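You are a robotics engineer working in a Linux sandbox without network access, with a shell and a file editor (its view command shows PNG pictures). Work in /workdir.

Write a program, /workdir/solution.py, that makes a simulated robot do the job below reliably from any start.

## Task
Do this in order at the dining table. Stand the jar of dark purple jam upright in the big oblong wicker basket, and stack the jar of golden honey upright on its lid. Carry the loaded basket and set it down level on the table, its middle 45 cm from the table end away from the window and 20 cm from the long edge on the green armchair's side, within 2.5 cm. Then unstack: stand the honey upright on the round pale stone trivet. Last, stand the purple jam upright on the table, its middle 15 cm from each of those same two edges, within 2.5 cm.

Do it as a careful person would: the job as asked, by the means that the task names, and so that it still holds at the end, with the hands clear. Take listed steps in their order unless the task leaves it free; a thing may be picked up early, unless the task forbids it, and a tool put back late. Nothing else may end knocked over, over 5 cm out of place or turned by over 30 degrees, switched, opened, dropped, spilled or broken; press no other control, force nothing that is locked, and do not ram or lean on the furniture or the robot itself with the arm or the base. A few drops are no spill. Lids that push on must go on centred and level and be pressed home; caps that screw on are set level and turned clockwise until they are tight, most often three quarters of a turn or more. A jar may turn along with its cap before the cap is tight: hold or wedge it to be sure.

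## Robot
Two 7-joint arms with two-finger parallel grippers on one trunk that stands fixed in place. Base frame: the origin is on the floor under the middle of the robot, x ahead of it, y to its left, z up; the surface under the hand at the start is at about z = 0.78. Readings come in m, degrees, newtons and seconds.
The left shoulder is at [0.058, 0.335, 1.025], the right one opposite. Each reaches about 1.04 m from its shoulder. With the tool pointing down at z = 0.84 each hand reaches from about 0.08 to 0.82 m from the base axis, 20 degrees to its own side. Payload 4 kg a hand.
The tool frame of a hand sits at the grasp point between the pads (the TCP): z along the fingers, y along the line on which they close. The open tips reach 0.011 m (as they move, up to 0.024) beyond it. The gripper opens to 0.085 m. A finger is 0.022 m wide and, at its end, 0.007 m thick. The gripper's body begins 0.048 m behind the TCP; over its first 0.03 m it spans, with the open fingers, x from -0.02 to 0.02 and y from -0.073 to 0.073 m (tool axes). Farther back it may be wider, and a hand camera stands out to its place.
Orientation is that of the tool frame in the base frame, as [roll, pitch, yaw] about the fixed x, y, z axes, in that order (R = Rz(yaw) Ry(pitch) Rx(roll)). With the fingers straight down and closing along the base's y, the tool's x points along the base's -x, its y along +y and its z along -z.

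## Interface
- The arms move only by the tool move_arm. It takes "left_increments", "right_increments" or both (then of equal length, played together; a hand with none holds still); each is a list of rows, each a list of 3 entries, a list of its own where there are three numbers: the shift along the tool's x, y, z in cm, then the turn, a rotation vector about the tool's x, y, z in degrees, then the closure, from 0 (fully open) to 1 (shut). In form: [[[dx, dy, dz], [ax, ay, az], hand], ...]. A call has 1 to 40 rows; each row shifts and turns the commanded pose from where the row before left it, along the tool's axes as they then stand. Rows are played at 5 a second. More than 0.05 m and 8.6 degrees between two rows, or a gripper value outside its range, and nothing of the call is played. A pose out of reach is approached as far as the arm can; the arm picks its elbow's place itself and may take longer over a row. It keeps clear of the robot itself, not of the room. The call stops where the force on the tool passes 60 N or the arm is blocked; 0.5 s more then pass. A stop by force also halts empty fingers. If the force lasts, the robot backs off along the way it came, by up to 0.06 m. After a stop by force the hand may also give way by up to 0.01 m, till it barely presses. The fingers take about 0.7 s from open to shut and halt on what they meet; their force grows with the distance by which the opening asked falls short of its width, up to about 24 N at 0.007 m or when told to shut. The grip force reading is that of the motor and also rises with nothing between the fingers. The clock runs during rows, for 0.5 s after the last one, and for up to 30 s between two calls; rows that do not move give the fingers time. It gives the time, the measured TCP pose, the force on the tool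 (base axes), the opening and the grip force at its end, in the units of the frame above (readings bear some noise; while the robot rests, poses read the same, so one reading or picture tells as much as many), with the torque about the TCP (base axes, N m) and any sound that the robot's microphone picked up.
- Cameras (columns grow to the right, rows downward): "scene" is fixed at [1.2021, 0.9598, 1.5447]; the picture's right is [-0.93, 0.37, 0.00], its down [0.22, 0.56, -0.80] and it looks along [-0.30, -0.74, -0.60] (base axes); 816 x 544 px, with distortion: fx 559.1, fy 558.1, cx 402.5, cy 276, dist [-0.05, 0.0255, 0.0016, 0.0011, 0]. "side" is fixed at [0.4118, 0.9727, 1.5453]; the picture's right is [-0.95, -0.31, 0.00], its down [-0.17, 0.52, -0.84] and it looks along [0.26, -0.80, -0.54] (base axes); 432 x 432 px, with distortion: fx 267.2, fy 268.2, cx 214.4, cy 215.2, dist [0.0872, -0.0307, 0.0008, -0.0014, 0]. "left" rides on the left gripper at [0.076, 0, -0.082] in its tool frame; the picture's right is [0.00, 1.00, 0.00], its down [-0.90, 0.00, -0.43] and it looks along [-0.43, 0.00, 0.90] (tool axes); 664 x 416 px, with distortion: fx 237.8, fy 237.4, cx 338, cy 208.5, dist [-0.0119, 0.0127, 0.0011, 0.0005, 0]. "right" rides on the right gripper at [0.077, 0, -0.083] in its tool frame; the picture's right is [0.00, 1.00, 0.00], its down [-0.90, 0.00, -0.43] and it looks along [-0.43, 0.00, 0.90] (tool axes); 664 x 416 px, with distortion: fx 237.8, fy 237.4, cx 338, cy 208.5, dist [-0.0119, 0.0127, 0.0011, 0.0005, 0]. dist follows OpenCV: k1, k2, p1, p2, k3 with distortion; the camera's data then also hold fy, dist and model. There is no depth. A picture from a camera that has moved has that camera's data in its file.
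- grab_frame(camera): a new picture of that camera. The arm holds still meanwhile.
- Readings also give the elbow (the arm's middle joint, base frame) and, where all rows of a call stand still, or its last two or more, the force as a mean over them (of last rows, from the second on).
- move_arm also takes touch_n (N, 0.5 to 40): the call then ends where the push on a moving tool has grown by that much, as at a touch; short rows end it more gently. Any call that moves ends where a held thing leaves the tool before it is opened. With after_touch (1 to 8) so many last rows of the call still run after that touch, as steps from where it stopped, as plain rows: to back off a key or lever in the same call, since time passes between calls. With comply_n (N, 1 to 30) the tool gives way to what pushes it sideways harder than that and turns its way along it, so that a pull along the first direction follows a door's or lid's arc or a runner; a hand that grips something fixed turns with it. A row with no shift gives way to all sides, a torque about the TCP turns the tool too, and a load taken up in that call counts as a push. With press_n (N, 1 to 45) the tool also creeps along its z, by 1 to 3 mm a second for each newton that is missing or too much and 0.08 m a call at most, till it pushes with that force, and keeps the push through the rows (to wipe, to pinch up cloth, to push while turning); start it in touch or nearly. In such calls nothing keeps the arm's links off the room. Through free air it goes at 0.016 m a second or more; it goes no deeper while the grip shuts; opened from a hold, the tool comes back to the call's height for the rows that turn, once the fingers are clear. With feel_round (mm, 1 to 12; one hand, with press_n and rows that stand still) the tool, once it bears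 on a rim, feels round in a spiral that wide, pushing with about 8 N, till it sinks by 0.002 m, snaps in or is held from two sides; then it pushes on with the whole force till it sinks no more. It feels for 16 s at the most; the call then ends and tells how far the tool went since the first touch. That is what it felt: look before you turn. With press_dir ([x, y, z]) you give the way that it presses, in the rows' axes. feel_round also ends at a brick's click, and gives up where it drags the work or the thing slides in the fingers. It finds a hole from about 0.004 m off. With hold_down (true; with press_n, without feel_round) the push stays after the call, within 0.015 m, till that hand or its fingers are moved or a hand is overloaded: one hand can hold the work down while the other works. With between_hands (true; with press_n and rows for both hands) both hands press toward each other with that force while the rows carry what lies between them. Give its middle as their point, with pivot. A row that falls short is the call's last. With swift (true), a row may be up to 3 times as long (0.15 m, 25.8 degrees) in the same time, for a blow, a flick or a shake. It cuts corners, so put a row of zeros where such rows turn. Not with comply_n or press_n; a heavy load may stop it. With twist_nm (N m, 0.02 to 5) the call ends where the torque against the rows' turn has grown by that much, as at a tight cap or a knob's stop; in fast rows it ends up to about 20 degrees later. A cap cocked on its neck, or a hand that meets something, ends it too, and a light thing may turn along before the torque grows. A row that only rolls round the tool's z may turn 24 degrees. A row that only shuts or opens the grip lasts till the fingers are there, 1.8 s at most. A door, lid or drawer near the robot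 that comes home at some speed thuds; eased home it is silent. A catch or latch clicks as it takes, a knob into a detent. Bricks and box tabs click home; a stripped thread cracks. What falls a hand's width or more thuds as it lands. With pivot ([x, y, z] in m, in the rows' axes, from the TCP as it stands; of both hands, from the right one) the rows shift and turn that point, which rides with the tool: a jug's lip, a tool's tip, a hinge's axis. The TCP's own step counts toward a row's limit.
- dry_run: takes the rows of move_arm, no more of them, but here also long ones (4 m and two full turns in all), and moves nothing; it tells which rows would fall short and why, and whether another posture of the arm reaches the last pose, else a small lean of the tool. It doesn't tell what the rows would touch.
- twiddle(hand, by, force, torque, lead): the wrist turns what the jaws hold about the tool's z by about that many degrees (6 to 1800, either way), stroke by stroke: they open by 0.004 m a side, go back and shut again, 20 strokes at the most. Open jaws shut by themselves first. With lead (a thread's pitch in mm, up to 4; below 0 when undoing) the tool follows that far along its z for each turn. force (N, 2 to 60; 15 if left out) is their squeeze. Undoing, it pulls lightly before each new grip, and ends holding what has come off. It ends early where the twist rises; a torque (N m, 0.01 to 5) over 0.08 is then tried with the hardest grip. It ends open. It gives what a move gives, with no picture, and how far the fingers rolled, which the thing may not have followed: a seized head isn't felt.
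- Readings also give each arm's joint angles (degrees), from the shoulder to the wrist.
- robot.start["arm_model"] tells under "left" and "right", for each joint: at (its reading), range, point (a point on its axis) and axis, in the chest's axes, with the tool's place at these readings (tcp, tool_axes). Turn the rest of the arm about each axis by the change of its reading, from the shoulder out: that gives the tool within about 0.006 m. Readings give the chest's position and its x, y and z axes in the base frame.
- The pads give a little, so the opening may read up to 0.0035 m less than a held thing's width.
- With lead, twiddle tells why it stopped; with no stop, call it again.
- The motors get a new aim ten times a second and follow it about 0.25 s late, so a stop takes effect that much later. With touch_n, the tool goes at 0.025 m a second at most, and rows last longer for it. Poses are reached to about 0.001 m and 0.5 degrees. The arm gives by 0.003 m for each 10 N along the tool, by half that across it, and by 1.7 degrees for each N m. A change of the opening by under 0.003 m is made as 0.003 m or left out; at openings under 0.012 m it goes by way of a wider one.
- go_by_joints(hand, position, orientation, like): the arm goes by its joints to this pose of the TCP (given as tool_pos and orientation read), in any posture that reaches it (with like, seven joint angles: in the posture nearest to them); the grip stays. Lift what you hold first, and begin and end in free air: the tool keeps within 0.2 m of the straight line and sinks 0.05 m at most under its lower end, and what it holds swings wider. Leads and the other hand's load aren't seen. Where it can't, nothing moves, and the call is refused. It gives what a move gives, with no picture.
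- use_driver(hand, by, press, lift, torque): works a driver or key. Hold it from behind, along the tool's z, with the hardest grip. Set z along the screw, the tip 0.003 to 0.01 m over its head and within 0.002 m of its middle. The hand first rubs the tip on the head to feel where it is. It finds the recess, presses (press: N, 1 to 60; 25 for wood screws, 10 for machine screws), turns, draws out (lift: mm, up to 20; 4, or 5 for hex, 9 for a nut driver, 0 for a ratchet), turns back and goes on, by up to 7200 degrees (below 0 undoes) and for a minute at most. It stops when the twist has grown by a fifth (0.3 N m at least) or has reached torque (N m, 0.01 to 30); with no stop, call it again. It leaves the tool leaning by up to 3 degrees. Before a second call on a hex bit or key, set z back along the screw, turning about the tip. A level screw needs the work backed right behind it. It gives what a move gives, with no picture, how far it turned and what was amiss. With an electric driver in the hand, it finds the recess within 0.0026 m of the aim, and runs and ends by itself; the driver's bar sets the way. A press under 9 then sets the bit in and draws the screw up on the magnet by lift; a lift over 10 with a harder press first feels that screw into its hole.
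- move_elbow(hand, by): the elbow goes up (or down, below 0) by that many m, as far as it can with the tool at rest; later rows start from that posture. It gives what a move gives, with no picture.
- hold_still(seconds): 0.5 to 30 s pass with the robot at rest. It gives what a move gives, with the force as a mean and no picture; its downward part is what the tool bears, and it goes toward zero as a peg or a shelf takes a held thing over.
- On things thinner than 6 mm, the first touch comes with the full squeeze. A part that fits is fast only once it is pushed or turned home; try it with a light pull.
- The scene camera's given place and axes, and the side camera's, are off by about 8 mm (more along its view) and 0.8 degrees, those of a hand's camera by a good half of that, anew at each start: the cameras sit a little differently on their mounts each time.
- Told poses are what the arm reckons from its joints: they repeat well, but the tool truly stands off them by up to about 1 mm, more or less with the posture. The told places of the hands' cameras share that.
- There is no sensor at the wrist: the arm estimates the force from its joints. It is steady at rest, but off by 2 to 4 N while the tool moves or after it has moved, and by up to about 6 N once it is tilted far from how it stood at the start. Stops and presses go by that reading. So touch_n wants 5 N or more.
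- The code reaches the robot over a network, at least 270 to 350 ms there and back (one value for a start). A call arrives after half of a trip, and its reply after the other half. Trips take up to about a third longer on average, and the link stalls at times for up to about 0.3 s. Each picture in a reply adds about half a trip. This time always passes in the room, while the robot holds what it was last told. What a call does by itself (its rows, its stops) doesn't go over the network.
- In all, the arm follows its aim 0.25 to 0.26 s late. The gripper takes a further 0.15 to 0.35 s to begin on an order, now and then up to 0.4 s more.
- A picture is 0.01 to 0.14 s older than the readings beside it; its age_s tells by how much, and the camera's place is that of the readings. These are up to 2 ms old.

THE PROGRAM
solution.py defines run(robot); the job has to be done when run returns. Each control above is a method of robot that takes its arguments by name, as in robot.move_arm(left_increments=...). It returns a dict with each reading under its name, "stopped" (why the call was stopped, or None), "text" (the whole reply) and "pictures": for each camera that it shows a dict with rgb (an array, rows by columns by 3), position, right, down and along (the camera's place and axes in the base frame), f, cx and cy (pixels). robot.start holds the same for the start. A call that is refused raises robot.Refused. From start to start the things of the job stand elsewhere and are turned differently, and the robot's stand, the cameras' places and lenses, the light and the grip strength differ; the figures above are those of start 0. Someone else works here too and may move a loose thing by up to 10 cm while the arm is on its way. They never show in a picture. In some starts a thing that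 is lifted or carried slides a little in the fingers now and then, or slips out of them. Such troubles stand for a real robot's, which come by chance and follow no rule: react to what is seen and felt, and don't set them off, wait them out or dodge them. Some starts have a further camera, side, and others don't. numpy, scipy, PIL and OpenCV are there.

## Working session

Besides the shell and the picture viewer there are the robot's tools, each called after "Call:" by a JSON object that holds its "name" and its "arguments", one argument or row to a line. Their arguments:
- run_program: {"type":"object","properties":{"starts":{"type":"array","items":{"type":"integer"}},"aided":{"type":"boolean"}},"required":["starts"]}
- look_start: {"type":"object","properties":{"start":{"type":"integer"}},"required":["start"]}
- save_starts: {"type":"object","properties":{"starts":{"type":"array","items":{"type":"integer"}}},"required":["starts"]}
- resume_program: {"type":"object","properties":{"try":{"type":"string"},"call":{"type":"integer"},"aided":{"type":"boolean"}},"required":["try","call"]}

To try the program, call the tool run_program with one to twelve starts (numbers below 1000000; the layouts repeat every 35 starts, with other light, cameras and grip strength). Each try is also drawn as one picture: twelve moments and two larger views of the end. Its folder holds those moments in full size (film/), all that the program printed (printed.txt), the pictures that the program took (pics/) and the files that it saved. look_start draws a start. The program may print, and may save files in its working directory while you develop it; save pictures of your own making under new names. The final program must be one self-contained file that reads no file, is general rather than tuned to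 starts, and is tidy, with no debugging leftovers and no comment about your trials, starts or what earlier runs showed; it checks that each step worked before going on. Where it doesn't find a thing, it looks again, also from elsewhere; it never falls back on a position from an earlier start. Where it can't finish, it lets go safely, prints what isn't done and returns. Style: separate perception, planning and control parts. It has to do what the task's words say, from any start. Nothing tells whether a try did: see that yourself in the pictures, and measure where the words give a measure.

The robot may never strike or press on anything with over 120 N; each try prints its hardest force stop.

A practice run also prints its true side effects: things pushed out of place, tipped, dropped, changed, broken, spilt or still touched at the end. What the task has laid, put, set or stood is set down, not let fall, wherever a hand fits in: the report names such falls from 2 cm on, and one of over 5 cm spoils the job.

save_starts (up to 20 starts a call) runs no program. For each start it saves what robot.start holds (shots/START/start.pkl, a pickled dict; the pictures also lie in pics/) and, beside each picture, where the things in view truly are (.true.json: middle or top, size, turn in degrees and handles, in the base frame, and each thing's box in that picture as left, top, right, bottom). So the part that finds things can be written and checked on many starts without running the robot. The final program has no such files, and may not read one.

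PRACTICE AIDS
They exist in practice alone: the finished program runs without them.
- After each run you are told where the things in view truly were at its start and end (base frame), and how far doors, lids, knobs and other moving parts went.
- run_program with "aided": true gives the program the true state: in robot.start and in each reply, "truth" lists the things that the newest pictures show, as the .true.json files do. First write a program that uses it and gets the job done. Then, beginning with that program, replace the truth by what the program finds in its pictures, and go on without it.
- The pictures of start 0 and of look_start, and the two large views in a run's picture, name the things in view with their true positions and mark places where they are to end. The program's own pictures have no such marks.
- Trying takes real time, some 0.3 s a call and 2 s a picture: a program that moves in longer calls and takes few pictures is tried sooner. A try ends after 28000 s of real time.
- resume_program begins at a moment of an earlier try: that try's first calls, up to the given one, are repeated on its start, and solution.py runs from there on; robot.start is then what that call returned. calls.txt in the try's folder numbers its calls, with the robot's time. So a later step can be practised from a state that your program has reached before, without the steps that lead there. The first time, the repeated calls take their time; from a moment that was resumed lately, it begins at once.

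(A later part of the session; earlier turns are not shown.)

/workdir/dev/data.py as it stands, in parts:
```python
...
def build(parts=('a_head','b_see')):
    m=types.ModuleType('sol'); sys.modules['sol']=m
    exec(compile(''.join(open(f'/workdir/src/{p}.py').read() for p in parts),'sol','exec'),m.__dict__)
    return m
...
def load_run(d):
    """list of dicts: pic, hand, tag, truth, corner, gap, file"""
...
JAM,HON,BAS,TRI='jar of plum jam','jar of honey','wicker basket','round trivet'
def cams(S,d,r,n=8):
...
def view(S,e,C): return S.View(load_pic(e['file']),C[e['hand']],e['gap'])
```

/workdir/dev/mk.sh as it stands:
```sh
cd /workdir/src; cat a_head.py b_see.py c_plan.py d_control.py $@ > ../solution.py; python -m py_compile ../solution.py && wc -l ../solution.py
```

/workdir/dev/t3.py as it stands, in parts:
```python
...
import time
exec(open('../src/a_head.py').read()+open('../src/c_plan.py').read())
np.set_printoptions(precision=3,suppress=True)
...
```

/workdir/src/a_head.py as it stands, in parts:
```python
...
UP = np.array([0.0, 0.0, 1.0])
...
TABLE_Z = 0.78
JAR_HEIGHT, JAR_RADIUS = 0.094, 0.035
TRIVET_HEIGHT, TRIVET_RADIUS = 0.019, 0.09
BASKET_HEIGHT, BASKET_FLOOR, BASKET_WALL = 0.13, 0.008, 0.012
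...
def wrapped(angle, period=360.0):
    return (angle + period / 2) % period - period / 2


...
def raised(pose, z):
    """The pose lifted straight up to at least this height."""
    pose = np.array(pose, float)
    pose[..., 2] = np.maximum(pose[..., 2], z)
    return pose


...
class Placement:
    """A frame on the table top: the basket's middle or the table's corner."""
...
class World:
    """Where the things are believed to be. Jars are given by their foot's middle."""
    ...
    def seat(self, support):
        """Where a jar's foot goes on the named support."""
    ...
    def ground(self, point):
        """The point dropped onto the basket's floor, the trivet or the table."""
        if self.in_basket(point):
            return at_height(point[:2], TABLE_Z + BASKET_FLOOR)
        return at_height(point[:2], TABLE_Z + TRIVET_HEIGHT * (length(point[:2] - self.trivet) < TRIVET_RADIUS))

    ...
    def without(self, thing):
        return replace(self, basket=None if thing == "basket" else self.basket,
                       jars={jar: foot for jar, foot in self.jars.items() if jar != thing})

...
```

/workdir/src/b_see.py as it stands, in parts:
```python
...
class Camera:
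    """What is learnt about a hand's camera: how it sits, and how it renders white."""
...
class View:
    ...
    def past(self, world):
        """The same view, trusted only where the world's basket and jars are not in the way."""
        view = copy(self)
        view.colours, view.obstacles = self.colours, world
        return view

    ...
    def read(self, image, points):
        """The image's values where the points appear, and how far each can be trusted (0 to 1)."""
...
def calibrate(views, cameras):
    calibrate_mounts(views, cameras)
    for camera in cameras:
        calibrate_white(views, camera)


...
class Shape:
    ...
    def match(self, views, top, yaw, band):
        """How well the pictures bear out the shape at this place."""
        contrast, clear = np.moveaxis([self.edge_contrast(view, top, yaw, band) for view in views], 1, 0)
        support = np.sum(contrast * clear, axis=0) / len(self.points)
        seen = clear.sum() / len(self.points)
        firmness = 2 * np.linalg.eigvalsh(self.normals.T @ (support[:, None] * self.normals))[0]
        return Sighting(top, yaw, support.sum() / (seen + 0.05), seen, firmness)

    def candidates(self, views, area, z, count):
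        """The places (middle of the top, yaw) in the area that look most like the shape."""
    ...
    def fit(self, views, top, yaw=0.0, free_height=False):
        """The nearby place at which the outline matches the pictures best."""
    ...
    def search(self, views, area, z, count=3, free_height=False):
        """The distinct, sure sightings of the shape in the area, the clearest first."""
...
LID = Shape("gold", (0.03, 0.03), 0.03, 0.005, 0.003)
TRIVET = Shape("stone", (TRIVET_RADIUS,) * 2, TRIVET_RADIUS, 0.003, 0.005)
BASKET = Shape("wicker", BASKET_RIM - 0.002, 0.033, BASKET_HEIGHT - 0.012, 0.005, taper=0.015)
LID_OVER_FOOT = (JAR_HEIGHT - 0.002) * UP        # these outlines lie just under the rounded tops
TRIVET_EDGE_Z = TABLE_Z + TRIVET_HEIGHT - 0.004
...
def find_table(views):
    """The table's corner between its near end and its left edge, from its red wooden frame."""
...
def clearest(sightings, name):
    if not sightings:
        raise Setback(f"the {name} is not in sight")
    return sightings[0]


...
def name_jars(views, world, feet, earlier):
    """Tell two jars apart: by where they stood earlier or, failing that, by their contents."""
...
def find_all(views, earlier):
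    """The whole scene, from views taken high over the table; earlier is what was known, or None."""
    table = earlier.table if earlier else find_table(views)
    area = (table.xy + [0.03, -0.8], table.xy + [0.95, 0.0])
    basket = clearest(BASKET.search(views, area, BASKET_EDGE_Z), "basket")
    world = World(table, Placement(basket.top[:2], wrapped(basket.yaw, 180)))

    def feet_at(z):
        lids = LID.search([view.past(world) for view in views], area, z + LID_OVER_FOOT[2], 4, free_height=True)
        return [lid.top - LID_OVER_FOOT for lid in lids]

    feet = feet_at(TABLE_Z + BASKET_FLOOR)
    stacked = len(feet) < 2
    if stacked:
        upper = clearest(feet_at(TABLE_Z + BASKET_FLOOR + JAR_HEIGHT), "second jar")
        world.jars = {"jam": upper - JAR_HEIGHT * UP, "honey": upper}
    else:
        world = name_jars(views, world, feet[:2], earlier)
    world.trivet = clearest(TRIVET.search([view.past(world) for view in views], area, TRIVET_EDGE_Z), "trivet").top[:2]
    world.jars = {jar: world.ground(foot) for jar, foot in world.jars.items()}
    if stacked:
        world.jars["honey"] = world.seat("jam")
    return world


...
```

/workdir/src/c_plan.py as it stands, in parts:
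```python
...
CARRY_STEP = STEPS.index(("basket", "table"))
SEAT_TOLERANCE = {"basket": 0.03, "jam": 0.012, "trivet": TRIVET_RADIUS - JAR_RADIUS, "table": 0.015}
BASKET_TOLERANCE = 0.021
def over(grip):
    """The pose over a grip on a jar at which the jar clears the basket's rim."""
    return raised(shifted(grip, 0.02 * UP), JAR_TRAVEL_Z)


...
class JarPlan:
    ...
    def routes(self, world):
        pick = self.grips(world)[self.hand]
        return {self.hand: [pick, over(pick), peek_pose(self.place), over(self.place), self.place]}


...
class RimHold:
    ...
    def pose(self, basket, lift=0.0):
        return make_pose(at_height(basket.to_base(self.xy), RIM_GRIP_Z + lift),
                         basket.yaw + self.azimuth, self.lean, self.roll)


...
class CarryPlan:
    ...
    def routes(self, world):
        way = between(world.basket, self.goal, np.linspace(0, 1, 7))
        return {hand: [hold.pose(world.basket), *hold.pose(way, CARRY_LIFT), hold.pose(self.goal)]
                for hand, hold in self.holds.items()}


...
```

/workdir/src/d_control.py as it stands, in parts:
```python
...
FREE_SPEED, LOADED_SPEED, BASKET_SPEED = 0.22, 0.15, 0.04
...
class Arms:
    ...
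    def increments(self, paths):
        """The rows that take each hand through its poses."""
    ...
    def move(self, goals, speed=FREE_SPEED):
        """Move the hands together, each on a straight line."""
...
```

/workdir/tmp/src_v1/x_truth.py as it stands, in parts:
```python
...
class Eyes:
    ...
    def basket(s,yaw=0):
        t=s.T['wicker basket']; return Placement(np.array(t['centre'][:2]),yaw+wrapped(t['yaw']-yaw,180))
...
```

```bash
cd /workdir; cat src/d_control.py src/x_spy.py; cat dev/summ.py
```

```text
# ----------------------------------------------------------------------------
# Control: arm motion
# ----------------------------------------------------------------------------

ROW_TIME, ROW_TURN, MAX_ROWS = 0.2, 8.0, 40
FREE_SPEED, LOADED_SPEED, BASKET_SPEED = 0.22, 0.15, 0.04
BUMP_FORCE, SET_DOWN_FORCE = 12, 6
LOWEST_GRIP_Z = TABLE_Z + JAR_GRIP - 0.012


def eased(count):
    """Shares of a way that starts and ends gently."""
    share = np.arange(1, count + 1) / count
    return share * share * (3 - 2 * share)


class Arms:
    """Moves the hands to poses given in the base frame; goals are dicts by hand."""

    def __init__(self, robot, models):
        self.robot, self.models, self.reading = robot, models, robot.start
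        self.closure = dict.fromkeys(HANDS, 0.0)
        self.aim = {hand: self.measured(hand) for hand in HANDS}

    def measured(self, hand):
        point = np.array(self.reading[f"{hand}_tool_pos"])
        axes = Rotation.from_euler("xyz", self.reading[f"{hand}_orientation"], degrees=True).as_matrix()
        azimuth, roll, pitch = Rotation.from_matrix(axes * [1, -1, -1]).as_euler("ZXY", degrees=True)
        return make_pose(point, self.models[hand].unwound(azimuth, point), -pitch, roll)

    def pose(self, hand):
        """The measured place with the commanded orientation, along which rows are taken."""
        return np.concatenate([self.reading[f"{hand}_tool_pos"], self.aim[hand][3:]])

    def gap(self, hand):
        return self.reading[f"{hand}_finger_gap"]

    def holds(self, hand):
        return self.closure[hand] == 1 and self.gap(hand) > 0.003

    def increments(self, paths):
        """The rows that take each hand through its poses."""
        increments = {}
        for hand, path in paths.items():
            poses = np.vstack([self.pose(hand), path])
            axes = Rotation.from_matrix(tool_axes(poses))
            shifts = 100 * axes[:-1].inv().apply(np.diff(poses[:, :3], axis=0))
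            turns = (axes[:-1].inv() * axes[1:]).as_rotvec(degrees=True)
            increments[f"{hand}_increments"] = [[shift.tolist(), turn.tolist(), self.closure[hand]]
                                                for shift, turn in zip(shifts, turns)]
        return increments

    def settle(self, reading, goals):
        """Take in the reply to a move; True if it ended at a touch, and a setback if it was stopped otherwise."""
        self.reading, stopped = reading, reading["stopped"] or ""
        touched = "as much as was asked" in stopped
        if stopped and not touched:
            self.aim = {hand: self.measured(hand) for hand in HANDS}
            raise Setback(stopped)
        self.aim.update(goals)
        return touched

    def play(self, paths, **options):
        """Play one pose a row for each hand; True if that ended at a touch."""
        try:
            reading = self.robot.move_arm(**self.increments(paths), **options)
        except self.robot.Refused as refusal:
            raise Setback(str(refusal)) from refusal
        return self.settle(reading, {hand: np.array(path[-1]) for hand, path in paths.items()})

    def follow(self, paths):
        """Play the paths through free air, and check that the hands got there."""
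        self.play(paths)
        for hand, path in paths.items():
            error = self.measured(hand) - path[-1]
            if length(error[:3]) > 0.012 or length(wrapped(error[3:])) > 5:
                self.models[hand].missed.append(path[-1])
                raise Setback(f"the {hand} hand fell short of its pose")

    def can_follow(self, routes):
        """Whether the arms, from their present postures, reach all these poses."""
        for hand, route in routes.items():
            if "every row is in reach" not in self.robot.dry_run(**self.increments({hand: route}))["text"]:
                self.models[hand].missed += [route[0], route[-1]]
                return False
        return True

    def move(self, goals, speed=FREE_SPEED):
        """Move the hands together, each on a straight line."""
        ways = {hand: goal - self.pose(hand) for hand, goal in goals.items()}
        steps = max(max(length(way[:3]) / (speed * ROW_TIME), np.abs(way[3:]).sum() / ROW_TURN) for way in ways.values())
        count = max(2, int(np.ceil(1.5 * steps)))
        if count > MAX_ROWS:
            self.move({hand: goals[hand] - way / 2 for hand, way in ways.items()}, speed)
            self.move(goals, speed)
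        elif steps * speed * ROW_TIME > 0.001:
            self.follow({hand: self.pose(hand) + eased(count)[:, None] * way for hand, way in ways.items()})

    def feel(self, goals, force=BUMP_FORCE, step=0.005):
        """Shift the hands slowly toward the goals' places; True if something resisted on the way."""
        ways = {hand: goal[:3] - self.pose(hand)[:3] for hand, goal in goals.items()}
        distance = max(map(length, ways.values()))
        count = int(np.clip(np.ceil(distance / step), 2, MAX_ROWS))
        shares = np.arange(1, count + 1)[:, None] / count
        paths = {hand: shifted(np.tile(self.pose(hand), (count, 1)), shares * way) for hand, way in ways.items()}
        return distance > 0.001 and self.play(paths, touch_n=force)

    def rise(self, hands):
        self.move({hand: raised(self.pose(hand), TRAVEL_Z) for hand in hands})

    def swing(self, hand, goal):
        """Bring an empty hand up and across to the goal, high over the table, with the elbow up."""
        self.rise([hand])
        orientation = Rotation.from_matrix(tool_axes(goal)).as_euler("xyz", degrees=True)
        try:
            reading = self.robot.go_by_joints(hand=hand, position=goal[:3].tolist(), orientation=orientation.tolist(),
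                                              like=self.models[hand].posture(goal))
        except self.robot.Refused:
            self.move({hand: goal})
        else:
            self.settle(reading, {hand: goal})

    def travel(self, goals):
        """Swing the hands to their goals one by one; a hand without a goal is parked first."""
        for hand in sorted(HANDS, key=lambda hand: (hand in goals, -length(self.pose(hand)[:3] - PARKS[hand][:3]))):
            goal = raised(goals.get(hand, PARKS[hand]), TRAVEL_Z)
            if hand in goals or length(self.pose(hand)[:3] - goal[:3]) > 0.02:
                self.swing(hand, goal)

    def set_gap(self, hands, gap):
        self.closure.update(dict.fromkeys(hands, float(1 - gap / OPEN_GAP)))
        self.play({hand: [self.pose(hand)] * 2 for hand in hands})

    def set_down(self, hands):
        """Lower what the hands hold till it rests: together, then each by itself in case it hangs askew."""
        for group in [hands] + [[hand] for hand in hands if len(hands) > 1]:
            self.feel({hand: at_height(self.pose(hand)[:2], LOWEST_GRIP_Z) for hand in group}, SET_DOWN_FORCE, 0.002)

    def let_go(self):
        """Set down whatever is held, open the hands and lift them clear."""
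        holding = [hand for hand in HANDS if self.holds(hand)]
        if holding:
            self.set_down(holding)
        for hand in HANDS:
            if self.closure[hand] == 1:
                self.set_gap([hand], RIM_GRIP_GAP if self.gap(hand) < 0.03 else OPEN_GAP)
        self.rise(HANDS)
        self.set_gap(HANDS, OPEN_GAP)


# ----------------------------------------------------------------------------
# Control: the job
# ----------------------------------------------------------------------------

# Where the cameras look from (place, azimuth, lean); the later pairs only if something is still missing.
STATIONS = ({"left": ([0.30, 0.36, 1.25], -90, 25), "right": ([0.45, -0.30, 1.30], 90, 25)},
            {"left": ([0.46, 0.24, 1.25], 0, 25), "right": ([0.33, -0.15, 1.30], 0, 15)},
            {"left": ([0.66, 0.18, 1.22], -10, 35), "right": ([0.55, -0.22, 1.25], 20, 35)},
            {"left": ([0.62, 0.50, 1.22], -70, 50), "right": ([0.76, -0.20, 1.24], 40, 45)},
            {"left": ([0.22, 0.48, 1.24], -45, 50), "right": ([0.40, -0.05, 1.22], 50, 45)})
USUAL_STATIONS = 3
ROUNDS, APPROACHES, PEEKS = 9, 5, 3
MOVED = 0.012            # a thing that has moved farther than this needs a new plan


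def viewing_pose(camera_point, azimuth, lean):
    """The tool pose that puts its camera at this point."""
    pose = make_pose(camera_point, azimuth, lean)
    return shifted(pose, -tool_axes(pose) @ CAMERA_ON_TOOL)


class Job:
    """Looks, does the next step that is still open, and checks it; after a setback it looks afresh."""

    def __init__(self, robot):
        self.robot = robot
        self.planner = Planner(robot.start)
        self.arms = Arms(robot, self.planner.arms)
        self.cameras = {hand: Camera() for hand in HANDS}
        self.world = None
        self.carried = False
        self.step = 0

    def look(self, hand):
        return View(self.robot.grab_frame(camera=hand)["pictures"][hand], self.cameras[hand], self.arms.gap(hand))

    def survey(self):
        """Find everything anew, from as many stations as it takes."""
        views = [] if self.world else [self.look(hand) for hand in HANDS]
        for count, stations in enumerate(STATIONS, 1):
            self.arms.travel({hand: viewing_pose(*station) for hand, station in stations.items()})
            views += [self.look(hand) for hand in HANDS]
            if count < USUAL_STATIONS:
                continue
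            if not self.world:
                calibrate(views, list(self.cameras.values()))
            try:
                self.world = find_all(views, self.world)
                return
            except Setback:
                if count == len(STATIONS):
                    raise

    def approach(self, thing, plan):
        """Bring the open hands to their grips, looking at each stage; False if a new plan is needed."""
        arms, planned = self.arms, plan.grips(self.world)
        arms.travel({hand: backed(grip, STAND_OFF) for hand, grip in planned.items()})
        arms.set_gap(planned, plan.open_gap)
        if not arms.can_follow(plan.routes(self.world)):
            return False
        for distance in (STAND_OFF, 0.055, 0.0, 0.0):
            self.world = refind([self.look(hand) for hand in planned], self.world, thing)
            grips = plan.grips(self.world)
            if any(length(grips[hand][:3] - planned[hand][:3]) > MOVED for hand in planned):
                arms.rise(planned)
                return False
            goals = {hand: backed(grip, distance) for hand, grip in grips.items()}
            if distance == STAND_OFF:
                arms.move(goals)
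            elif arms.feel(goals):
                raise Setback(f"a hand met something on its way to the {thing}")
        return True

    def take_hold(self, thing, make_plan):
        """Plan, approach and grip; returns the plan that was followed."""
        for _ in range(APPROACHES):
            plan = make_plan()
            if plan is None:
                raise Setback(f"there is no safe way to move the {thing}")
            if self.approach(thing, plan):
                hands, (least, most) = list(plan.grips(self.world)), plan.held_gaps
                self.arms.set_gap(hands, 0.0)
                if not all(least < self.arms.gap(hand) < most for hand in hands):
                    raise Setback(f"the fingers did not close on the {thing}")
                return plan
        raise Setback(f"the hand could not get to the {thing}")

    def aim_jar(self, plan, support):
        """Take the held jar to where its support can be seen; returns the grip pose that seats it."""
        arms, place = self.arms, plan.place
        for _ in range(PEEKS):
            arms.move({plan.hand: peek_pose(place)}, LOADED_SPEED)
            view, seat = self.look(plan.hand), self.world.seat(support)
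            gripped = arms.pose(plan.hand)[:3] - JAR_GRIP * UP
            self.world.jars[plan.jar] = held_foot(view, gripped)
            slide = self.world.jars[plan.jar] - gripped
            self.world = refind([view], self.world, support)
            if length(self.world.seat(support) - seat) < MOVED:
                return shifted(place, self.world.seat(support) - seat - slide)
            place = self.planner.plan_place(self.world, plan, support)
            if place is None:
                break
        raise Setback(f"the {plan.jar} cannot be stood on the {support} where that is now")

    def stand_jar(self, hand, jar, place):
        """Lower the held jar to the grip pose until it is borne, and draw the open hand back."""
        arms = self.arms
        arms.move({hand: over(arms.pose(hand))}, LOADED_SPEED)
        arms.move({hand: over(place)}, LOADED_SPEED)
        self.world.jars[jar] = place[:3] - JAR_GRIP * UP
        if arms.feel({hand: shifted(place, 0.012 * UP)}) and arms.pose(hand)[2] > place[2] + 0.025:
            raise Setback(f"the {jar} met something on its way down")
        for _ in range(3):
            if not arms.feel({hand: shifted(place, -0.012 * UP)}, SET_DOWN_FORCE, 0.002):
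                raise Setback(f"there is nothing under the {jar}")
            if arms.pose(hand)[2] < place[2] + 0.005:
                break
        arms.set_gap([hand], OPEN_GAP)
        arms.move({hand: backed(arms.pose(hand), STAND_OFF)}, LOADED_SPEED)

    def move_jar(self, jar, support):
        """Stand the jar on the support; if that goes wrong on the way, put it back."""
        plan = self.take_hold(jar, lambda: self.planner.plan_jar(self.world, jar, support))
        origin = self.arms.pose(plan.hand)
        try:
            self.arms.move({plan.hand: over(origin)}, LOADED_SPEED)
            self.stand_jar(plan.hand, jar, self.aim_jar(plan, support))
        except Setback:
            if self.arms.holds(plan.hand):
                self.stand_jar(plan.hand, jar, origin)
            raise
        self.world.jars[jar][2] = self.world.seat(support)[2]
        self.world = refind([self.look(plan.hand)], self.world, jar)

    def carry_basket(self):
        """Lift the basket level with both hands, and set it down on its spot."""
        arms = self.arms
        plan = self.take_hold("basket", lambda: self.planner.plan_carry(self.world))
        start, trivet = self.world.basket, self.world.trivet
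        holds = {hand: replace(hold, xy=start.to_local(arms.pose(hand)[:2]), azimuth=arms.pose(hand)[3] - start.yaw)
                 for hand, hold in plan.holds.items()}

        def holding_at(basket, lift):
            return {hand: hold.pose(basket, lift) for hand, hold in holds.items()}

        # The basket comes down well beside the trivet and covers the last bit low, so it cannot land on it.
        beside = off_trivet(plan.goal, trivet, max(0.0, 0.018 - room_to_trivet(plan.goal, trivet)))
        arms.move(holding_at(start, CARRY_LIFT), BASKET_SPEED)
        arms.follow(holding_at(between(start, beside, eased(MAX_ROWS)), CARRY_LIFT))
        self.world = self.world.with_basket_at(plan.goal)
        if not arms.feel(holding_at(beside, 0.012), SET_DOWN_FORCE, 0.003):
            arms.feel(holding_at(plan.goal, 0.012), step=0.002)
        arms.set_down(HANDS)
        arms.set_gap(HANDS, RIM_GRIP_GAP)
        arms.move({hand: backed(arms.pose(hand), STAND_OFF) for hand in HANDS}, LOADED_SPEED)
        arms.let_go()
        self.survey()

    def find_step(self):
        self.step = self.planner.next_step(self.world, self.carried)
        self.carried = self.carried or self.step > CARRY_STEP
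        return self.step

    def work(self):
        """Do the open steps in their order; each has to be seen done before the next begins."""
        while self.step < len(STEPS):
            step = self.step
            thing, support = STEPS[step]
            if step == CARRY_STEP:
                self.carry_basket()
            else:
                self.move_jar(thing, support)
            if self.find_step() <= step:
                raise Setback(f"the {thing} does not stand where it should")

    def recover(self):
        for _ in range(3):
            try:
                return self.arms.let_go()
            except Setback as setback:
                print(f"While letting go: {setback}")

    def run(self):
        for _ in range(ROUNDS):
            try:
                self.survey()
                if self.find_step() == len(STEPS):
                    print("The job is done.")
                    return
                self.work()
            except Setback as setback:
                print(f"Setback: {setback}")
                self.recover()
        open_steps = [f"the {thing} to its place on the {support}" for thing, support in STEPS[self.step:]]
        print("Not done:", "; ".join(open_steps) or "the last check of the result")


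def run(robot):
    Job(robot).run()


import json, time, traceback
np.set_printoptions(precision=4, suppress=True, linewidth=220)
LOG=open('trace.txt','w',buffering=1)
def log(*a): print(*a,file=LOG)
NAMES={'jar of plum jam':'jam','jar of honey':'honey','wicker basket':'basket','round trivet':'trivet'}
class Spy:
    def __init__(s, robot):
        s.r=robot; s.start=robot.start; s.last=robot.start; s.Refused=robot.Refused; s.T={}; s.corner=None; s.n=0; s.note(robot.start); s.tag=''
    def note(s,r):
        for t in r.get('truth',[]):
            if t['name']=='dining table': s.corner=[t['top'][0]-0.67,t['top'][1]+0.18]
            if 'centre' in t and t['name'] in NAMES:
                v=[*t['centre'],t['yaw'],t['tilt']]
                if s.T.get(t['name'])!=v: log('      T',NAMES[t['name']],v)
                s.T[t['name']]=v
    def __getattr__(s,name):
        f=getattr(s.r,name)
        def g(**kw):
            try: r=f(**kw)
            except s.Refused as e:
                s.n+=1; log(f'  #{s.n} REFUSED',name,e); print('REFUSED',name,str(e)[:200]); raise
            s.n+=1
            if 'time_s' in r and name!='dry_run':
                s.last=r
                for h in HANDS:
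                    if h+'_increments' in kw or kw.get('hand')==h:
                        log(f"  #{s.n} {r['time_s']} {name[:4]} {h[0]} n{len(kw.get(h+'_increments',[]))} t{kw.get('touch_n','')}",r[h+'_tool_pos'],r[h+'_orientation'],'F',r[h+'_contact_force'],'M',r[h+'_moment'],'g',r[h+'_finger_gap'],'J',[round(a) for a in r[h+'_joint angles']],(r['stopped'] or '')[:90],[l for l in r['text'].split('\n') if 'sound' in l or 'heard' in l or 'out of reach' in l] or '')
            if name=='dry_run' and 'every row is in reach' not in r['text']: log('DRY',r['text']); print('DRY',r['text'][:300])
            s.note(r)
            if name=='grab_frame':
                h=kw['camera']; tag=[f.name for f in traceback.extract_stack()[::-1] if f.name in('survey','approach','aim_jar','move_jar')][:1]
                log(f'  #{s.n} look',h,tag)
                open('log.jsonl','a').write(json.dumps({'n':s.n,'hand':h,'tag':tag[0] if tag else '','corner':s.corner,'truth':s.T,'reading':{k:v for k,v in s.last.items() if k.endswith(('_pos','tion','gap'))}})+'\n')
            return r
        return g
def errors(w,only=None):
    out=[]
    for name,k in NAMES.items():
        if only and k!=only: continue
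        p=w.jars[k]+[0,0,0.047] if k in w.jars else w.basket.xy if k=='basket' else w.trivet
        t=SPY.T.get(name)
        out.append(f'{k} {p}'+(f' err {((p-t[:len(p)])*1000).round(1)}' if t else '')+(f' yaw {w.basket.yaw:.1f}'+(f' err {wrapped(w.basket.yaw-t[3],180):.1f}' if t else '') if k=='basket' else ''))
    return ' | '.join(out)
_find_all,_refind,_held=find_all,refind,held_foot
def find_all(views,earlier):
    try: w=_find_all(views,earlier)
    except Setback as e: log('SURVEY FAILED',len(views),e); print('SURVEY FAILED',len(views),e); raise
    log('SURVEY',len(views),w.table.xy,w.table.yaw,errors(w)); return w
def refind(views,world,thing):
    w=_refind(views,world,thing)
    if thing!='table': log('REFIND',errors(w,thing))
    return w
def held_foot(view,foot):
    f=_held(view,foot); log('HELD slide',((f-foot)*1000).round(1)); return f
_approach=Job.approach
def approach(self,thing,plan):
    log('PLAN',plan); r=_approach(self,thing,plan)
    if not r: print('re-approach',thing)
    return r
Job.approach=approach
_recover=Job.recover
def recover(self): log('SETBACK',traceback.format_exc(limit=-3)); _recover(self)
Job.recover=recover
_run=run
def run(robot):
    global SPY
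    t=time.time(); SPY=Spy(robot)
    try: _run(SPY)
    finally: print('real time',round(time.time()-t),'cpu',round(time.process_time()),'robot time',SPY.last['time_s'])
import pickle,json,glob,sys,os
import numpy as np
for n in sorted(int(x) for x in os.listdir('shots')):
    s=pickle.load(open(f'shots/{n}/start.pkl','rb'))
    th={}
    for f in glob.glob(f'shots/{n}/pics/*.true.json'):
        for t in json.load(open(f))['things']:
            th[(t['name'],'top' in t)]=t
    print(n,list(s['pictures']),'L',s['left_tool_pos'],'R',s['right_tool_pos'],'scene',s['pictures']['scene']['position'])
    for (k,top),t in sorted(th.items()):
        if 'key' in k: continue
        print('    ',k,t.get('centre',t.get('top')),t['size'],t['yaw'])
```

```bash
cd /workdir; grep -h "DRY" -A3 runs/009_*/trace.txt | head -30; grep -h "SETBACK" -B6 -A8 runs/009_*18*/trace.txt | cut -c1-330 | head -60; ls runs | tail -12
```

```text
DRY right hand would fall short: row 7, 8, 9 (row 7: the arm would meet the other arm; short by 0.023 m and 2.0 degrees; another posture of the arm reaches the last pose)
PLAN CarryPlan(cost=np.float64(5.326036104934179), goal=Placement(xy=array([0.6794, 0.1102]), yaw=np.float64(37.67473133426866)), holds={'left': RimHold(xy=array([0.06 , 0.117]), azimuth=np.float64(-3.552713678800501e-15), lean=np.float64(10.0), roll=np.float64(-6.0)), 'right': RimHold(xy=array([-0.06 , -0.117]), azimuth=np.float64(2.1316282072803006e-14), lean=np.float64(20.0), roll=np.float64(6.0))})
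  #74 166.0 go_b l n0 t [0.538, -0.056, 1.0803] [174.0, -10.0, 1.1] F [-0.5, 0.8, -0.4] M [-0.07, 0.14, -0.02] g 0.0503 J [40, 34, 0, 53, 2, 81, -40]  
  #75 167.7 go_b r n0 t [0.405, -0.3073, 1.0805] [-173.7, -19.7, -1.8] F [-2.0, -2.6, -0.7] M [0.28, -0.26, 0.25] g 0.0503 J [-3, -9, -1, 112, -8, 58, 5]  
--
DRY right hand would fall short: row 9 (row 9: the arm would meet the other arm; short by 0.04 m and 0.0 degrees; no clear posture reaches the last pose from here; it does with the tool turned by [11.0, 11.0, 2.0] degrees about the base axes)
PLAN CarryPlan(cost=np.float64(2.606107809833143), goal=Placement(xy=array([0.681, 0.16 ]), yaw=np.float64(45.108269529084225)), holds={'left': RimHold(xy=array([0.172, 0.   ]), azimuth=np.float64(-90.00000000000001), lean=np.float64(40.0), roll=np.float64(-6.0)), 'right': RimHold(xy=array([-0.172, -0.   ]), azimuth=np.float64(90.0), lean=np.float64(0.0), roll=np.float64(-6.0))})
  #67 161.0 go_b l n0 t [0.6371, -0.0359, 1.0792] [171.9, -39.7, -84.8] F [-1.3, 1.9, -1.9] M [-0.44, -0.34, 0.21] g 0.0501 J [8, 50, -23, 40, -22, 82, 67]  
  #68 162.5 go_b r n0 t [0.278, -0.091, 1.0801] [173.9, 0.0, 90.0] F [0.3, -0.2, -0.4] M [0.15, -0.07, -0.14] g 0.0504 J [39, -1, -13, 101, 5, 76, 37]  
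--
DRY right hand would fall short: row 8, 9 (row 8: the arm would meet the other arm; short by 0.008 m and 1.0 degrees; no clear posture reaches the last pose from here; it does with the tool turned by [15.0, 0.0, 1.0] degrees about the base axes)
PLAN CarryPlan(cost=np.float64(2.677145599723589), goal=Placement(xy=array([0.681, 0.16 ]), yaw=np.float64(45.108269529084225)), holds={'left': RimHold(xy=array([0.172, 0.   ]), azimuth=np.float64(-90.00000000000001), lean=np.float64(40.0), roll=np.float64(-6.0)), 'right': RimHold(xy=array([-0.172, -0.   ]), azimuth=np.float64(90.0), lean=np.float64(-20.0), roll=np.float64(-6.0))})
  #72 168.6 go_b l n0 t [0.6372, -0.0352, 1.0797] [171.9, -39.8, -84.8] F [-0.5, 2.0, -1.7] M [-0.44, -0.23, 0.1] g 0.0501 J [8, 49, -23, 41, -22, 82, 67]  
  #73 171.1 go_b r n0 t [0.2791, -0.0613, 1.0807] [173.5, 19.7, 88.0] F [0.0, -1.0, -2.0] M [0.04, -0.04, -0.15] g 0.0504 J [70, 15, 10, 86, 12, 93, 28]  
      T jam [0.682, 0.159, 0.835, -110.0, 0]
  #147 330.4 move r n8 t [0.6812, 0.1588, 0.9762] [179.8, -30.0, 38.9] F [0.9, -1.0, 0.2] M [0.38, 0.21, 0.08] g 0.0256 J [37, 51, -2, 48, 1, 51, 0] stopped in row 6 (right hand): the held thing left the tool; the commanded pose is now the 
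      T jam [0.682, 0.157, 0.835, -109.0, 0]
  #148 331.6 move r n2 t [0.6811, 0.1586, 1.006] [179.8, -30.0, 38.9] F [0.7, -1.8, -1.5] M [0.5, 0.15, -0.03] g 0.0 J [38, 50, -2, 44, 1, 56, 0]  
  #149 332.9 move r n2 t [0.6807, 0.1598, 1.004] [179.8, -30.0, 38.9] F [1.9, -2.0, -0.9] M [0.4, 0.28, 0.06] g 0.0 J [38, 50, -2, 44, 1, 56, 0]  
  #150 338.4 move r n27 t12 [0.6808, 0.1598, 0.9073] [179.8, -30.5, 38.8] F [2.0, -2.4, 1.6] M [0.46, 0.46, 0.33] g 0.0 J [37, 53, -2, 56, 2, 40, 0] stopped in row 23 (right hand): the force on the tool changed by as much as was asked; the 
SETBACK Traceback (most recent call last):
  File "solution.py", line 1035, in follow
    self.play(paths)
    ~~~~~~~~~^^^^^^^
  File "solution.py", line 1031, in play
    return self.settle(reading, {hand: np.array(path[-1]) for hand, path in paths.items()})
           ~~~~~~~~~~~^^^^^^^^^^^^^^^^^^^^^^^^^^^^^^^^^^^^^^^^^^^^^^^^^^^^^^^^^^^^^^^^^^^^^
  File "solution.py", line 1021, in settle
    raise Setback(stopped)
006_start8
006_start9
007_start14
008_start2
009_start0
009_start14
009_start18
009_start21
009_start23
009_start5
009_start6
009_start7
```

```bash
cd /workdir; cp -r src tmp/src_v9; python - <<'E'
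import re
def sub(f,a,b):
    s=open(f).read(); assert s.count(a)==1,(f,a,s.count(a)); open(f,'w').write(s.replace(a,b))
d='src/d_control.py'
sub(d,'''        for hand, route in routes.items():
            if "every row is in reach" not in self.robot.dry_run(**self.increments({hand: route}))["text"]:
                self.models[hand].missed += [route[0], route[-1]]
                return False
        return True
''','''        verdict = self.robot.dry_run(**self.increments(routes))["text"]
        short = [hand for hand in routes if f"{hand} hand would fall short" in verdict]
        for hand in short:
            self.models[hand].missed += [routes[hand][0], routes[hand][-1]]
        return not short
''')
sub(d,'''        if stopped and not touched:
            self.aim''','''        if stopped and not touched:
            self.reading = self.robot.hold_still(seconds=1.0)        # emptied fingers take a moment to shut
            self.aim''')
sub(d,'''        arms.move({hand: over(arms.pose(hand))}, LOADED_SPEED)
        arms.move({hand: over(place)}, LOADED_SPEED)
''','''        arms.move({hand: raised(arms.pose(hand), over(place)[2])}, LOADED_SPEED)
        arms.move({hand: over(place)}, LOADED_SPEED)
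''')
b='src/b_see.py'
sub(b,'''    def feet_at(z):
        lids = LID.search([view.past(world) for view in views], area, z + LID_OVER_FOOT[2], 4, free_height=True)
        return [lid.top - LID_OVER_FOOT for lid in lids]

    feet = feet_at(TABLE_Z + BASKET_FLOOR)
    stacked = len(feet) < 2
    if stacked:
        upper = clearest(feet_at(TABLE_Z + BASKET_FLOOR + JAR_HEIGHT), "second jar")
        world.jars = {"jam": upper - JAR_HEIGHT * UP, "honey": upper}
    else:
        world = name_jars(views, world, feet[:2], earlier)
    world.trivet = clearest(TRIVET.search([view.past(world) for view in views], area, TRIVET_EDGE_Z), "trivet").top[:2]
    world.jars = {jar: world.ground(foot) for jar, foot in world.jars.items()}
    if stacked:
        world.jars["honey"] = world.seat("jam")
    return world
''','''    past_basket = [view.past(world.without(None)) for view in views]

    def feet_at(z):
        lids = LID.search(past_basket, area, z + LID_OVER_FOOT[2], 4, free_height=True)
        return [lid.top - LID_OVER_FOOT for lid in lids]

    def grounded(foot, jars_on_top):
        """The foot fitted anew, now that the height of what it stands on is known."""
        to_lid = LID_OVER_FOOT + jars_on_top * JAR_HEIGHT * UP
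        return LID.fit(past_basket, world.ground(foot) + to_lid).top - to_lid

    feet = feet_at(TABLE_Z + BASKET_FLOOR)
    stacked = len(feet) < 2
    if stacked:
        upper = clearest(feet_at(TABLE_Z + BASKET_FLOOR + JAR_HEIGHT), "second jar")
        world.jars = {"jam": upper - JAR_HEIGHT * UP, "honey": upper}
    else:
        world = name_jars(views, world, feet[:2], earlier)
    world.trivet = clearest(TRIVET.search([view.past(world) for view in views], area, TRIVET_EDGE_Z), "trivet").top[:2]
    world.jars["jam"] = grounded(world.jars["jam"], stacked)
    world.jars["honey"] = world.seat("jam") if stacked else grounded(world.jars["honey"], 0)
    return world
''')
sub(b,'''    world = World(table, Placement(basket.top[:2], wrapped(basket.yaw, 180)))

    past_basket = [view.past(world.without(None)) for view in views]
''','''    world = World(table, Placement(basket.top[:2], wrapped(basket.yaw, 180)))
    past_basket = [view.past(replace(world)) for view in views]
''')
sub('src/c_plan.py','"trivet": TRIVET_RADIUS - JAR_RADIUS,','"trivet": 0.06,')
E
grep -n "hold_still" -r src | head; cat dev/t5.py | head -60; cat dev/data.py | head -60
```

```text
src/d_control.py:58:            self.reading = self.robot.hold_still(seconds=1.0)        # emptied fingers take a moment to shut
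src/x_exp.py:10:        r=robot.hold_still(seconds=1.0); show(r,k)
from util import *
import time,sys
from data import build
S=build(('a_head','c_plan')); globals().update({k:v for k,v in S.__dict__.items() if k[0]!='_'})
np.set_printoptions(precision=3,suppress=True)
def mom(a,pose,load):
    e,w=a.elbow_and_wrist(pose); return length(2.03*(e-a.shoulder)[...,:2]+1.98*(w-a.shoulder)[...,:2]+(1.06+load)*(pose[...,:3]-a.shoulder)[...,:2])
for n in (0,14,23,18,5):
    s=load_start(n); t=truth(n); P=Planner(s)
    w=World(Placement(t['corner'],0.),None,t['round trivet'][:2],{})
    offs=np.concatenate([[[0,0]]]+[r*heading(np.arange(90,271,22.5)) for r in (0.024,0.036,0.048)])
    for grip in (0.07,0.078):
      for yaw in (-90,-75,-60,-45,0,30,45,60,75):
        line=f'{n} g{grip} yaw {yaw:4d}'
        for sh in (0,0.012):
            w.basket=off_trivet(Placement(w.spot(BASKET_SPOT),yaw),w.trivet,sh)
            for h in HANDS:
                a=P.arms[h]; seat=at_height(w.trivet+offs,0.799+grip)[:,None,None]
                g=make_pose(seat,a.bearing_to(w.trivet)+np.arange(-50,51,5.)[None,:,None],np.arange(20,71,2.5)[None,None,:])
                c=hand_clearance(np.array([g,backed(g,.028),backed(g,.057),backed(g,.085)]),w,OPEN_GAP).min(0); m=np.where(c>0.004,mom(a,g,.55),9)
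                k=np.unravel_index(m.argmin(),m.shape)
                line+=f' | sh{sh} {h[0]} m{m[k]:.2f} off{offs[k[0]]} az{g[k][3]-a.bearing_to(w.trivet):4.0f} l{g[k][4]:.0f}' if m[k]<3.62 else f' | sh{sh} {h[0]} -'
        print(line,flush=True)
import glob,json,os,re,sys,numpy as np,cv2,types
sys.path.insert(0,'/workdir/dev')
from util import load_pic
np.set_printoptions(precision=4,suppress=True,linewidth=200)
def build(parts=('a_head','b_see')):
    m=types.ModuleType('sol'); sys.modules['sol']=m
    exec(compile(''.join(open(f'/workdir/src/{p}.py').read() for p in parts),'sol','exec'),m.__dict__)
    return m
RUNS=sorted(glob.glob('/workdir/runs/00[56]_*'))
def load_run(d):
    """list of dicts: pic, hand, tag, truth, corner, gap, file"""
    log=[json.loads(l) for l in open(d+'/log.jsonl')]
    files=[f for f in sorted(glob.glob(d+'/pics/*.png')) if not os.path.basename(f).startswith('000')]
    out=[]
    for h in('left','right'):
        out.append(dict(file=f'{d}/pics/000_{h}.png',hand=h,tag='start',truth=log[5]['truth'],corner=log[0]['corner'],gap=0.085,reading=None))
    for f,l in zip(files,log):
        assert l['hand'] in os.path.basename(f),(f,l['hand'])
        out.append(dict(file=f,hand=l['hand'],tag=l['tag'],truth=l['truth'],corner=l['corner'],gap=l['reading'][l['hand']+'_finger_gap'],reading=l['reading']))
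    return out
import pickle
JAM,HON,BAS,TRI='jar of plum jam','jar of honey','wicker basket','round trivet'
def cams(S,d,r,n=8):
    f='/workdir/tmp/cam_'+os.path.basename(d)+'.pkl'
    C={h:S.Camera() for h in S.HANDS}
    if os.path.exists(f):
        for h,(m,w) in pickle.load(open(f,'rb')).items(): C[h].mount,C[h].white=m,w
    else:
        V=[view(S,e,C) for e in r[:n]]; S.calibrate_mounts(V,list(C.values()))
        for c in C.values(): S.calibrate_white(V,c)
        pickle.dump({h:(c.mount,c.white) for h,c in C.items()},open(f,'wb'))
    return C
def view(S,e,C): return S.View(load_pic(e['file']),C[e['hand']],e['gap'])
```

```bash
cd /workdir; python - <<'E'
def sub(f,a,b):
    s=open(f).read(); assert s.count(a)==1,(f,a,s.count(a)); open(f,'w').write(s.replace(a,b))
b='src/b_see.py'
sub(b,'''    world = World(table, Placement(basket.top[:2], wrapped(basket.yaw, 180)))
    past_basket = [view.past(replace(world)) for view in views]
''','''    bare = World(table, Placement(basket.top[:2], wrapped(basket.yaw, 180)))
    past_basket = [view.past(bare) for view in views]
''')
sub(b,'''        world.jars = {"jam": upper - JAR_HEIGHT * UP, "honey": upper}
    else:
        world = name_jars(views, world, feet[:2], earlier)''','''        world = replace(bare, jars={"jam": upper - JAR_HEIGHT * UP, "honey": upper})
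    else:
        world = name_jars(views, bare, feet[:2], earlier)''')
E
cat > dev/s1.py <<'E'
"""replay all surveys of some runs"""
from data import *
import time
S=build()
for d in sys.argv[1:]:
    r=load_run(d); C=cams(S,d,r)
    groups=[];cur=[]
    for e in r:
        if e['tag'] in('start','survey'): cur.append(e)
        elif cur: groups.append(cur);cur=[]
    if cur: groups.append(cur)
    w=None
    for g in groups:
        t=g[-1]['truth']
        if w is not None:
            w.jars={'jam':np.array(t[JAM][:3])-[0,0,.047],'honey':np.array(t[HON][:3])-[0,0,.047]}
        t0=time.time()
        try: w=S.find_all([view(S,e,C) for e in g],w)
        except S.Setback as s: print(d,len(g),'FAIL',s); continue
        print(os.path.basename(d),len(g),'jam',((w.jars['jam']+[0,0,.047]-t[JAM][:3])*1000).round(1),'honey',((w.jars['honey']+[0,0,.047]-t[HON][:3])*1000).round(1),'bas',((w.basket.xy-t[BAS][:2])*1000).round(1),'tri',((w.trivet-t[TRI][:2])*1000).round(1),'corner',((w.table.xy-g[-1]['corner'])*1000).round(1),round(time.time()-t0),flush=True)
E
cd dev; (python s1.py ../runs/009_start{0,14,18,21} > ../tmp/a.txt 2>&1 &  python s1.py ../runs/009_start{5,6,7,23} > ../tmp/b.txt 2>&1; wait); cat ../tmp/a.txt ../tmp/b.txt
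```

```text
009_start0 10 jam [0.6 0.3 0. ] honey [ 1.1 -0.6  0. ] bas [-0.4 -1.2] tri [ 0.5 -1. ] corner [ 1. -1.] 9
009_start0 6 jam [2.9 0.  0. ] honey [ 0.9 -1.   0. ] bas [ 0.6 -1.1] tri [ 0.5 -2.6] corner [ 1. -1.] 6
009_start0 6 jam [ 0.4 -0.1  0. ] honey [ 0.6 -0.3  0. ] bas [ 0.8 -1.1] tri [ 1.2 -1.9] corner [ 1. -1.] 5
009_start14 10 jam [-0.9  0.7  0. ] honey [-0.8  1.1  0. ] bas [-0.9 -0.8] tri [-0.3  0.8] corner [ 1. -1.] 9
009_start14 6 jam [0.7 0.9 0. ] honey [-0.3 -0.1  0. ] bas [-0.9  0.2] tri [ 0.3 -0.9] corner [ 1. -1.] 6
009_start14 6 jam [-0.9  0.2  0. ] honey [0.3 1.4 0. ] bas [-0.7  0. ] tri [ 0.9 -0. ] corner [ 1. -1.] 5
009_start18 10 jam [1.  0.6 0. ] honey [0.4 0.1 0. ] bas [-1.7  0.5] tri [-2.5 -0.2] corner [ 1. -1.] 9
009_start18 6 jam [-1.7  1.7  0. ] honey [-1.7  0.7  0. ] bas [1.2 0.6] tri [-2.  -0.5] corner [ 1. -1.] 7
009_start18 6 jam [ 3.7 -0.9  0. ] honey [0.7 0.1 0. ] bas [1.7 0.3] tri [-1.6 -0.9] corner [ 1. -1.] 5
009_start18 6 jam [0.6 0.8 0. ] honey [0.7 0.2 0. ] bas [1.7 0.3] tri [-1.1 -1. ] corner [ 1. -1.] 6
009_start21 10 jam [-0.9  0.1  0. ] honey [-1.3  0.9  0. ] bas [-2.  -0.7] tri [-2.1  0.6] corner [-1.  0.] 10
009_start21 6 jam [0.2 0.7 0. ] honey [-0.8  0.7  0. ] bas [-0.6  0.7] tri [-2.  -1.2] corner [-1.  0.] 7
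009_start21 6 jam [-0.9 -0.2  0. ] honey [-0.3  0.9  0. ] bas [-0.4  0.7] tri [-1.9 -0.8] corner [-1.  0.] 5
009_start5 10 jam [-0.3 -2.3  0. ] honey [-0.4 -2.4  0. ] bas [-2.1 -1.8] tri [ 1.  -4.6] corner [-0. -3.] 10
009_start5 6 jam [ 2.  -4.6  0. ] honey [ 0.  -3.6  0. ] bas [ 0.5 -2.5] tri [ 0.9 -4.3] corner [-0. -3.] 6
009_start5 6 jam [ 0.6 -1.8  0. ] honey [ 0.9 -3.2  0. ] bas [ 0.5 -2.6] tri [ 2.2 -3.8] corner [-0. -3.] 4
009_start6 10 jam [-0.2  0.   0. ] honey [-0.  -0.2  0. ] bas [-1.7 -0.1] tri [-2.9  0.2] corner [-1.3 -2.2] 9
009_start6 6 jam [ 0.1 -0.4  0. ] honey [ 0.1 -0.4  0. ] bas [-0.8  0.5] tri [-1.8 -0.9] corner [-1.3 -2.2] 6
009_start6 6 jam [ 0.7 -0.3  0. ] honey [ 1.3 -0.9  0. ] bas [-0.7  0.4] tri [-1.7 -1. ] corner [-1.3 -2.2] 4
009_start7 10 jam [ 0.8 -1.3  0. ] honey [ 0.7 -1.7  0. ] bas [-1.4 -0.8] tri [-1.8 -1.5] corner [ 1. -3.] 9
009_start7 6 jam [ 1.6 -1.9  0. ] honey [-0.4 -1.9  0. ] bas [ 0.7 -2.3] tri [-1.2 -1.6] corner [ 1. -3.] 6
009_start7 6 jam [ 1.3 -1.5  0. ] honey [ 0.7 -1.3  0. ] bas [ 0.7 -2.4] tri [-0.9 -1.3] corner [ 1. -3.] 5
009_start23 10 jam [ 1.4 -0.6  0. ] honey [ 0.8 -0.7  0. ] bas [ 9.7 -3.4] tri [ 2.7 -1.4] corner [ 2.6 -1. ] 10
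009_start23 6 jam [ 0.3 -1.1  0. ] honey [ 0.3 -1.1  0. ] bas [-0.4 -1.6] tri [ 1.1 -0.8] corner [ 2.6 -1. ] 6
009_start23 6 jam [ 0.9 -0.6  0. ] honey [ 1.  -2.9  0. ] bas [-0.5 -1. ] tri [ 1.9 -0.2] corner [ 2.6 -1. ] 5
```

```bash
cd /workdir; grep -n "SURVEY\|T basket\|REFIND basket" runs/009_start23/trace.txt | cut -c1-330; sh dev/mk.sh x_spy.py
```

```text
3:      T basket [0.53, -0.12, 0.845, 180.0, 0]
19:SURVEY 8 [0.232 0.358] 0.0 jam [0.4552 0.281  0.827 ] err [ 1.2 -1.   0. ] | honey [0.4677 0.0821 0.827 ] err [ 0.7 -0.9  0. ] | basket [ 0.5281 -0.1225] err [-1.9 -2.5] yaw -0.3 err -0.3 | trivet [0.9619 0.1073] err [ 1.9 -0.7]
43:REFIND basket [ 0.5281 -0.1225] err [-1.9 -2.5] yaw -0.3 err -0.3
112:REFIND basket [ 0.5281 -0.1225] err [-1.9 -2.5] yaw -0.3 err -0.3
117:REFIND basket [ 0.5281 -0.1225] err [-1.9 -2.5] yaw -0.3 err -0.3
122:REFIND basket [ 0.5281 -0.1225] err [-1.9 -2.5] yaw -0.3 err -0.3
127:REFIND basket [ 0.5281 -0.1225] err [-1.9 -2.5] yaw -0.3 err -0.3
134:      T basket [0.53, -0.121, 0.845, 180.0, 0]
139:      T basket [0.529, -0.122, 0.885, 180.0, 0]
144:      T basket [0.674, 0.155, 0.884, 113.0, 0]
149:      T basket [0.674, 0.155, 0.857, 113.0, 0]
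154:      T basket [0.674, 0.155, 0.845, 113.0, 0]
178:SURVEY 6 [0.232 0.358] 0.0 jam [0.6725 0.1532 0.835 ] err [ 0.5 -1.8  0. ] | honey [0.6725 0.1532 0.929 ] err [ 0.5 -1.8  0. ] | basket [0.6733 0.1542] err [-0.7 -0.8] yaw -68.1 err -1.1 | trivet [0.9609 0.1074] err [ 0.9 -0.6]
263:SURVEY 6 [0.232 0.358] 0.0 jam [0.383  0.2069 0.827 ] err [ 1.  -1.1  0. ] | honey [0.9433 0.1445 0.846 ] err [ 7.3 -3.5  0. ] | basket [0.6735 0.1546] err [-0.5 -0.4] yaw -68.2 err -1.2 | trivet [0.9621 0.1082] err [2.1 0.2]
1388 ../solution.py
```

```bash
cd /workdir/dev; cat > s2.py <<'E'
from data import *
S=build()
d='../runs/009_start23'
r=load_run(d)
for name,sel,use in (('live',r[2:10],r[2:10]),('old',r[:8],r[:10]),('old8',r[:8],r[2:10])):
    C={h:S.Camera() for h in S.HANDS}
    S.calibrate([view(S,e,C) for e in sel],list(C.values()))
    V=[view(S,e,C) for e in use]; t=use[-1]['truth']
    print(name,C['left'].mount,C['right'].mount,C['left'].white,C['right'].white)
    table=S.find_table(V); area=(table.xy + [0.03, -0.8], table.xy + [0.95, 0.0])
    for c in S.BASKET.candidates(V,area,S.BASKET_EDGE_Z,3):
        f=S.BASKET.fit(V,*c); print('  ',c,f)
    print('  truth',S.BASKET.match(V,np.array([*t[BAS][:2],S.BASKET_EDGE_Z]),t[BAS][3],S.BASKET.band))
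E
python s2.py
```

```text
live [-0.0033 -0.0031 -0.0053  0.0021 -0.0011  0.0098] [-0.0006  0.0048 -0.0013 -0.0031 -0.0006  0.0047] [0.0837 0.0463] [0.0999 0.0615]
   (array([ 0.5279, -0.1249,  0.907 ]), np.float64(0.0)) Sighting(top=array([ 0.5281, -0.1225,  0.907 ]), yaw=np.float64(-0.3141826126664241), contrast=np.float32(0.60274684), seen=np.float32(5.1031466), firmness=np.float64(2.3197624532844023))
   (array([ 1.1326, -0.2479,  0.907 ]), np.float64(105.0)) Sighting(top=array([ 1.1473, -0.2444,  0.907 ]), yaw=np.float64(104.96025045847783), contrast=np.float32(0.01567403), seen=np.float32(1.38125), firmness=np.float64(0.01155052007273695))
   (array([ 1.1736, -0.3709,  0.907 ]), np.float64(105.0)) Sighting(top=array([ 1.1861, -0.3817,  0.907 ]), yaw=np.float64(105.41700464816249), contrast=np.float32(0.02230728), seen=np.float32(1.0723188), firmness=np.float64(0.01689718083718558))
  truth Sighting(top=array([ 0.53 , -0.12 ,  0.907]), yaw=180.0, contrast=np.float32(0.50037026), seen=np.float32(5.114484), firmness=np.float64(1.9598631994625615))
old [-0.0034 -0.0033 -0.0068  0.0019 -0.001   0.0094] [ 0.0012  0.007  -0.0021 -0.0026 -0.0013  0.0039] [0.0906 0.0409] [0.1044 0.0605]
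   (array([ 0.5285, -0.1239,  0.907 ]), np.float64(0.0)) Sighting(top=array([ 0.5397, -0.1234,  0.907 ]), yaw=np.float64(-0.14351704968480725), contrast=np.float32(0.4256209), seen=np.float32(6.678879), firmness=np.float64(1.0295070562959836))
   (array([ 1.1332, -0.2469,  0.907 ]), np.float64(105.0)) Sighting(top=array([ 1.1548, -0.237 ,  0.907 ]), yaw=np.float64(105.36747006502164), contrast=np.float32(0.021601597), seen=np.float32(1.654282), firmness=np.float64(0.029735120139366))
   (array([ 1.0922, -0.1034,  0.907 ]), np.float64(100.0)) Sighting(top=array([ 1.089 , -0.0849,  0.907 ]), yaw=np.float64(97.78999920550594), contrast=np.float32(0.014079186), seen=np.float32(2.1432426), firmness=np.float64(0.02301590511993207))
  truth Sighting(top=array([ 0.53 , -0.12 ,  0.907]), yaw=180.0, contrast=np.float32(0.44731742), seen=np.float32(6.680622), firmness=np.float64(2.3365300046246955))
old8 [-0.0034 -0.0033 -0.0068  0.0019 -0.001   0.0094] [ 0.0012  0.007  -0.0021 -0.0026 -0.0013  0.0039] [0.0906 0.0409] [0.1044 0.0605]
   (array([ 0.5285, -0.1239,  0.907 ]), np.float64(0.0)) Sighting(top=array([ 0.5277, -0.1223,  0.907 ]), yaw=np.float64(-0.5670751876525624), contrast=np.float32(0.6160754), seen=np.float32(5.1079993), firmness=np.float64(2.442602995951589))
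   (array([ 1.1332, -0.2469,  0.907 ]), np.float64(105.0)) Sighting(top=array([ 1.1466, -0.2394,  0.907 ]), yaw=np.float64(104.53719342831891), contrast=np.float32(0.011420982), seen=np.float32(1.3886611), firmness=np.float64(0.009959348433714843))
   (array([ 1.0922, -0.1034,  0.907 ]), np.float64(100.0)) Sighting(top=array([ 1.0782, -0.0847,  0.907 ]), yaw=np.float64(98.57227788544793), contrast=np.float32(0.014656407), seen=np.float32(1.6366844), firmness=np.float64(0.012688634847761796))
  truth Sighting(top=array([ 0.53 , -0.12 ,  0.907]), yaw=180.0, contrast=np.float32(0.49565658), seen=np.float32(5.126241), firmness=np.float64(1.9513408423717085))
```

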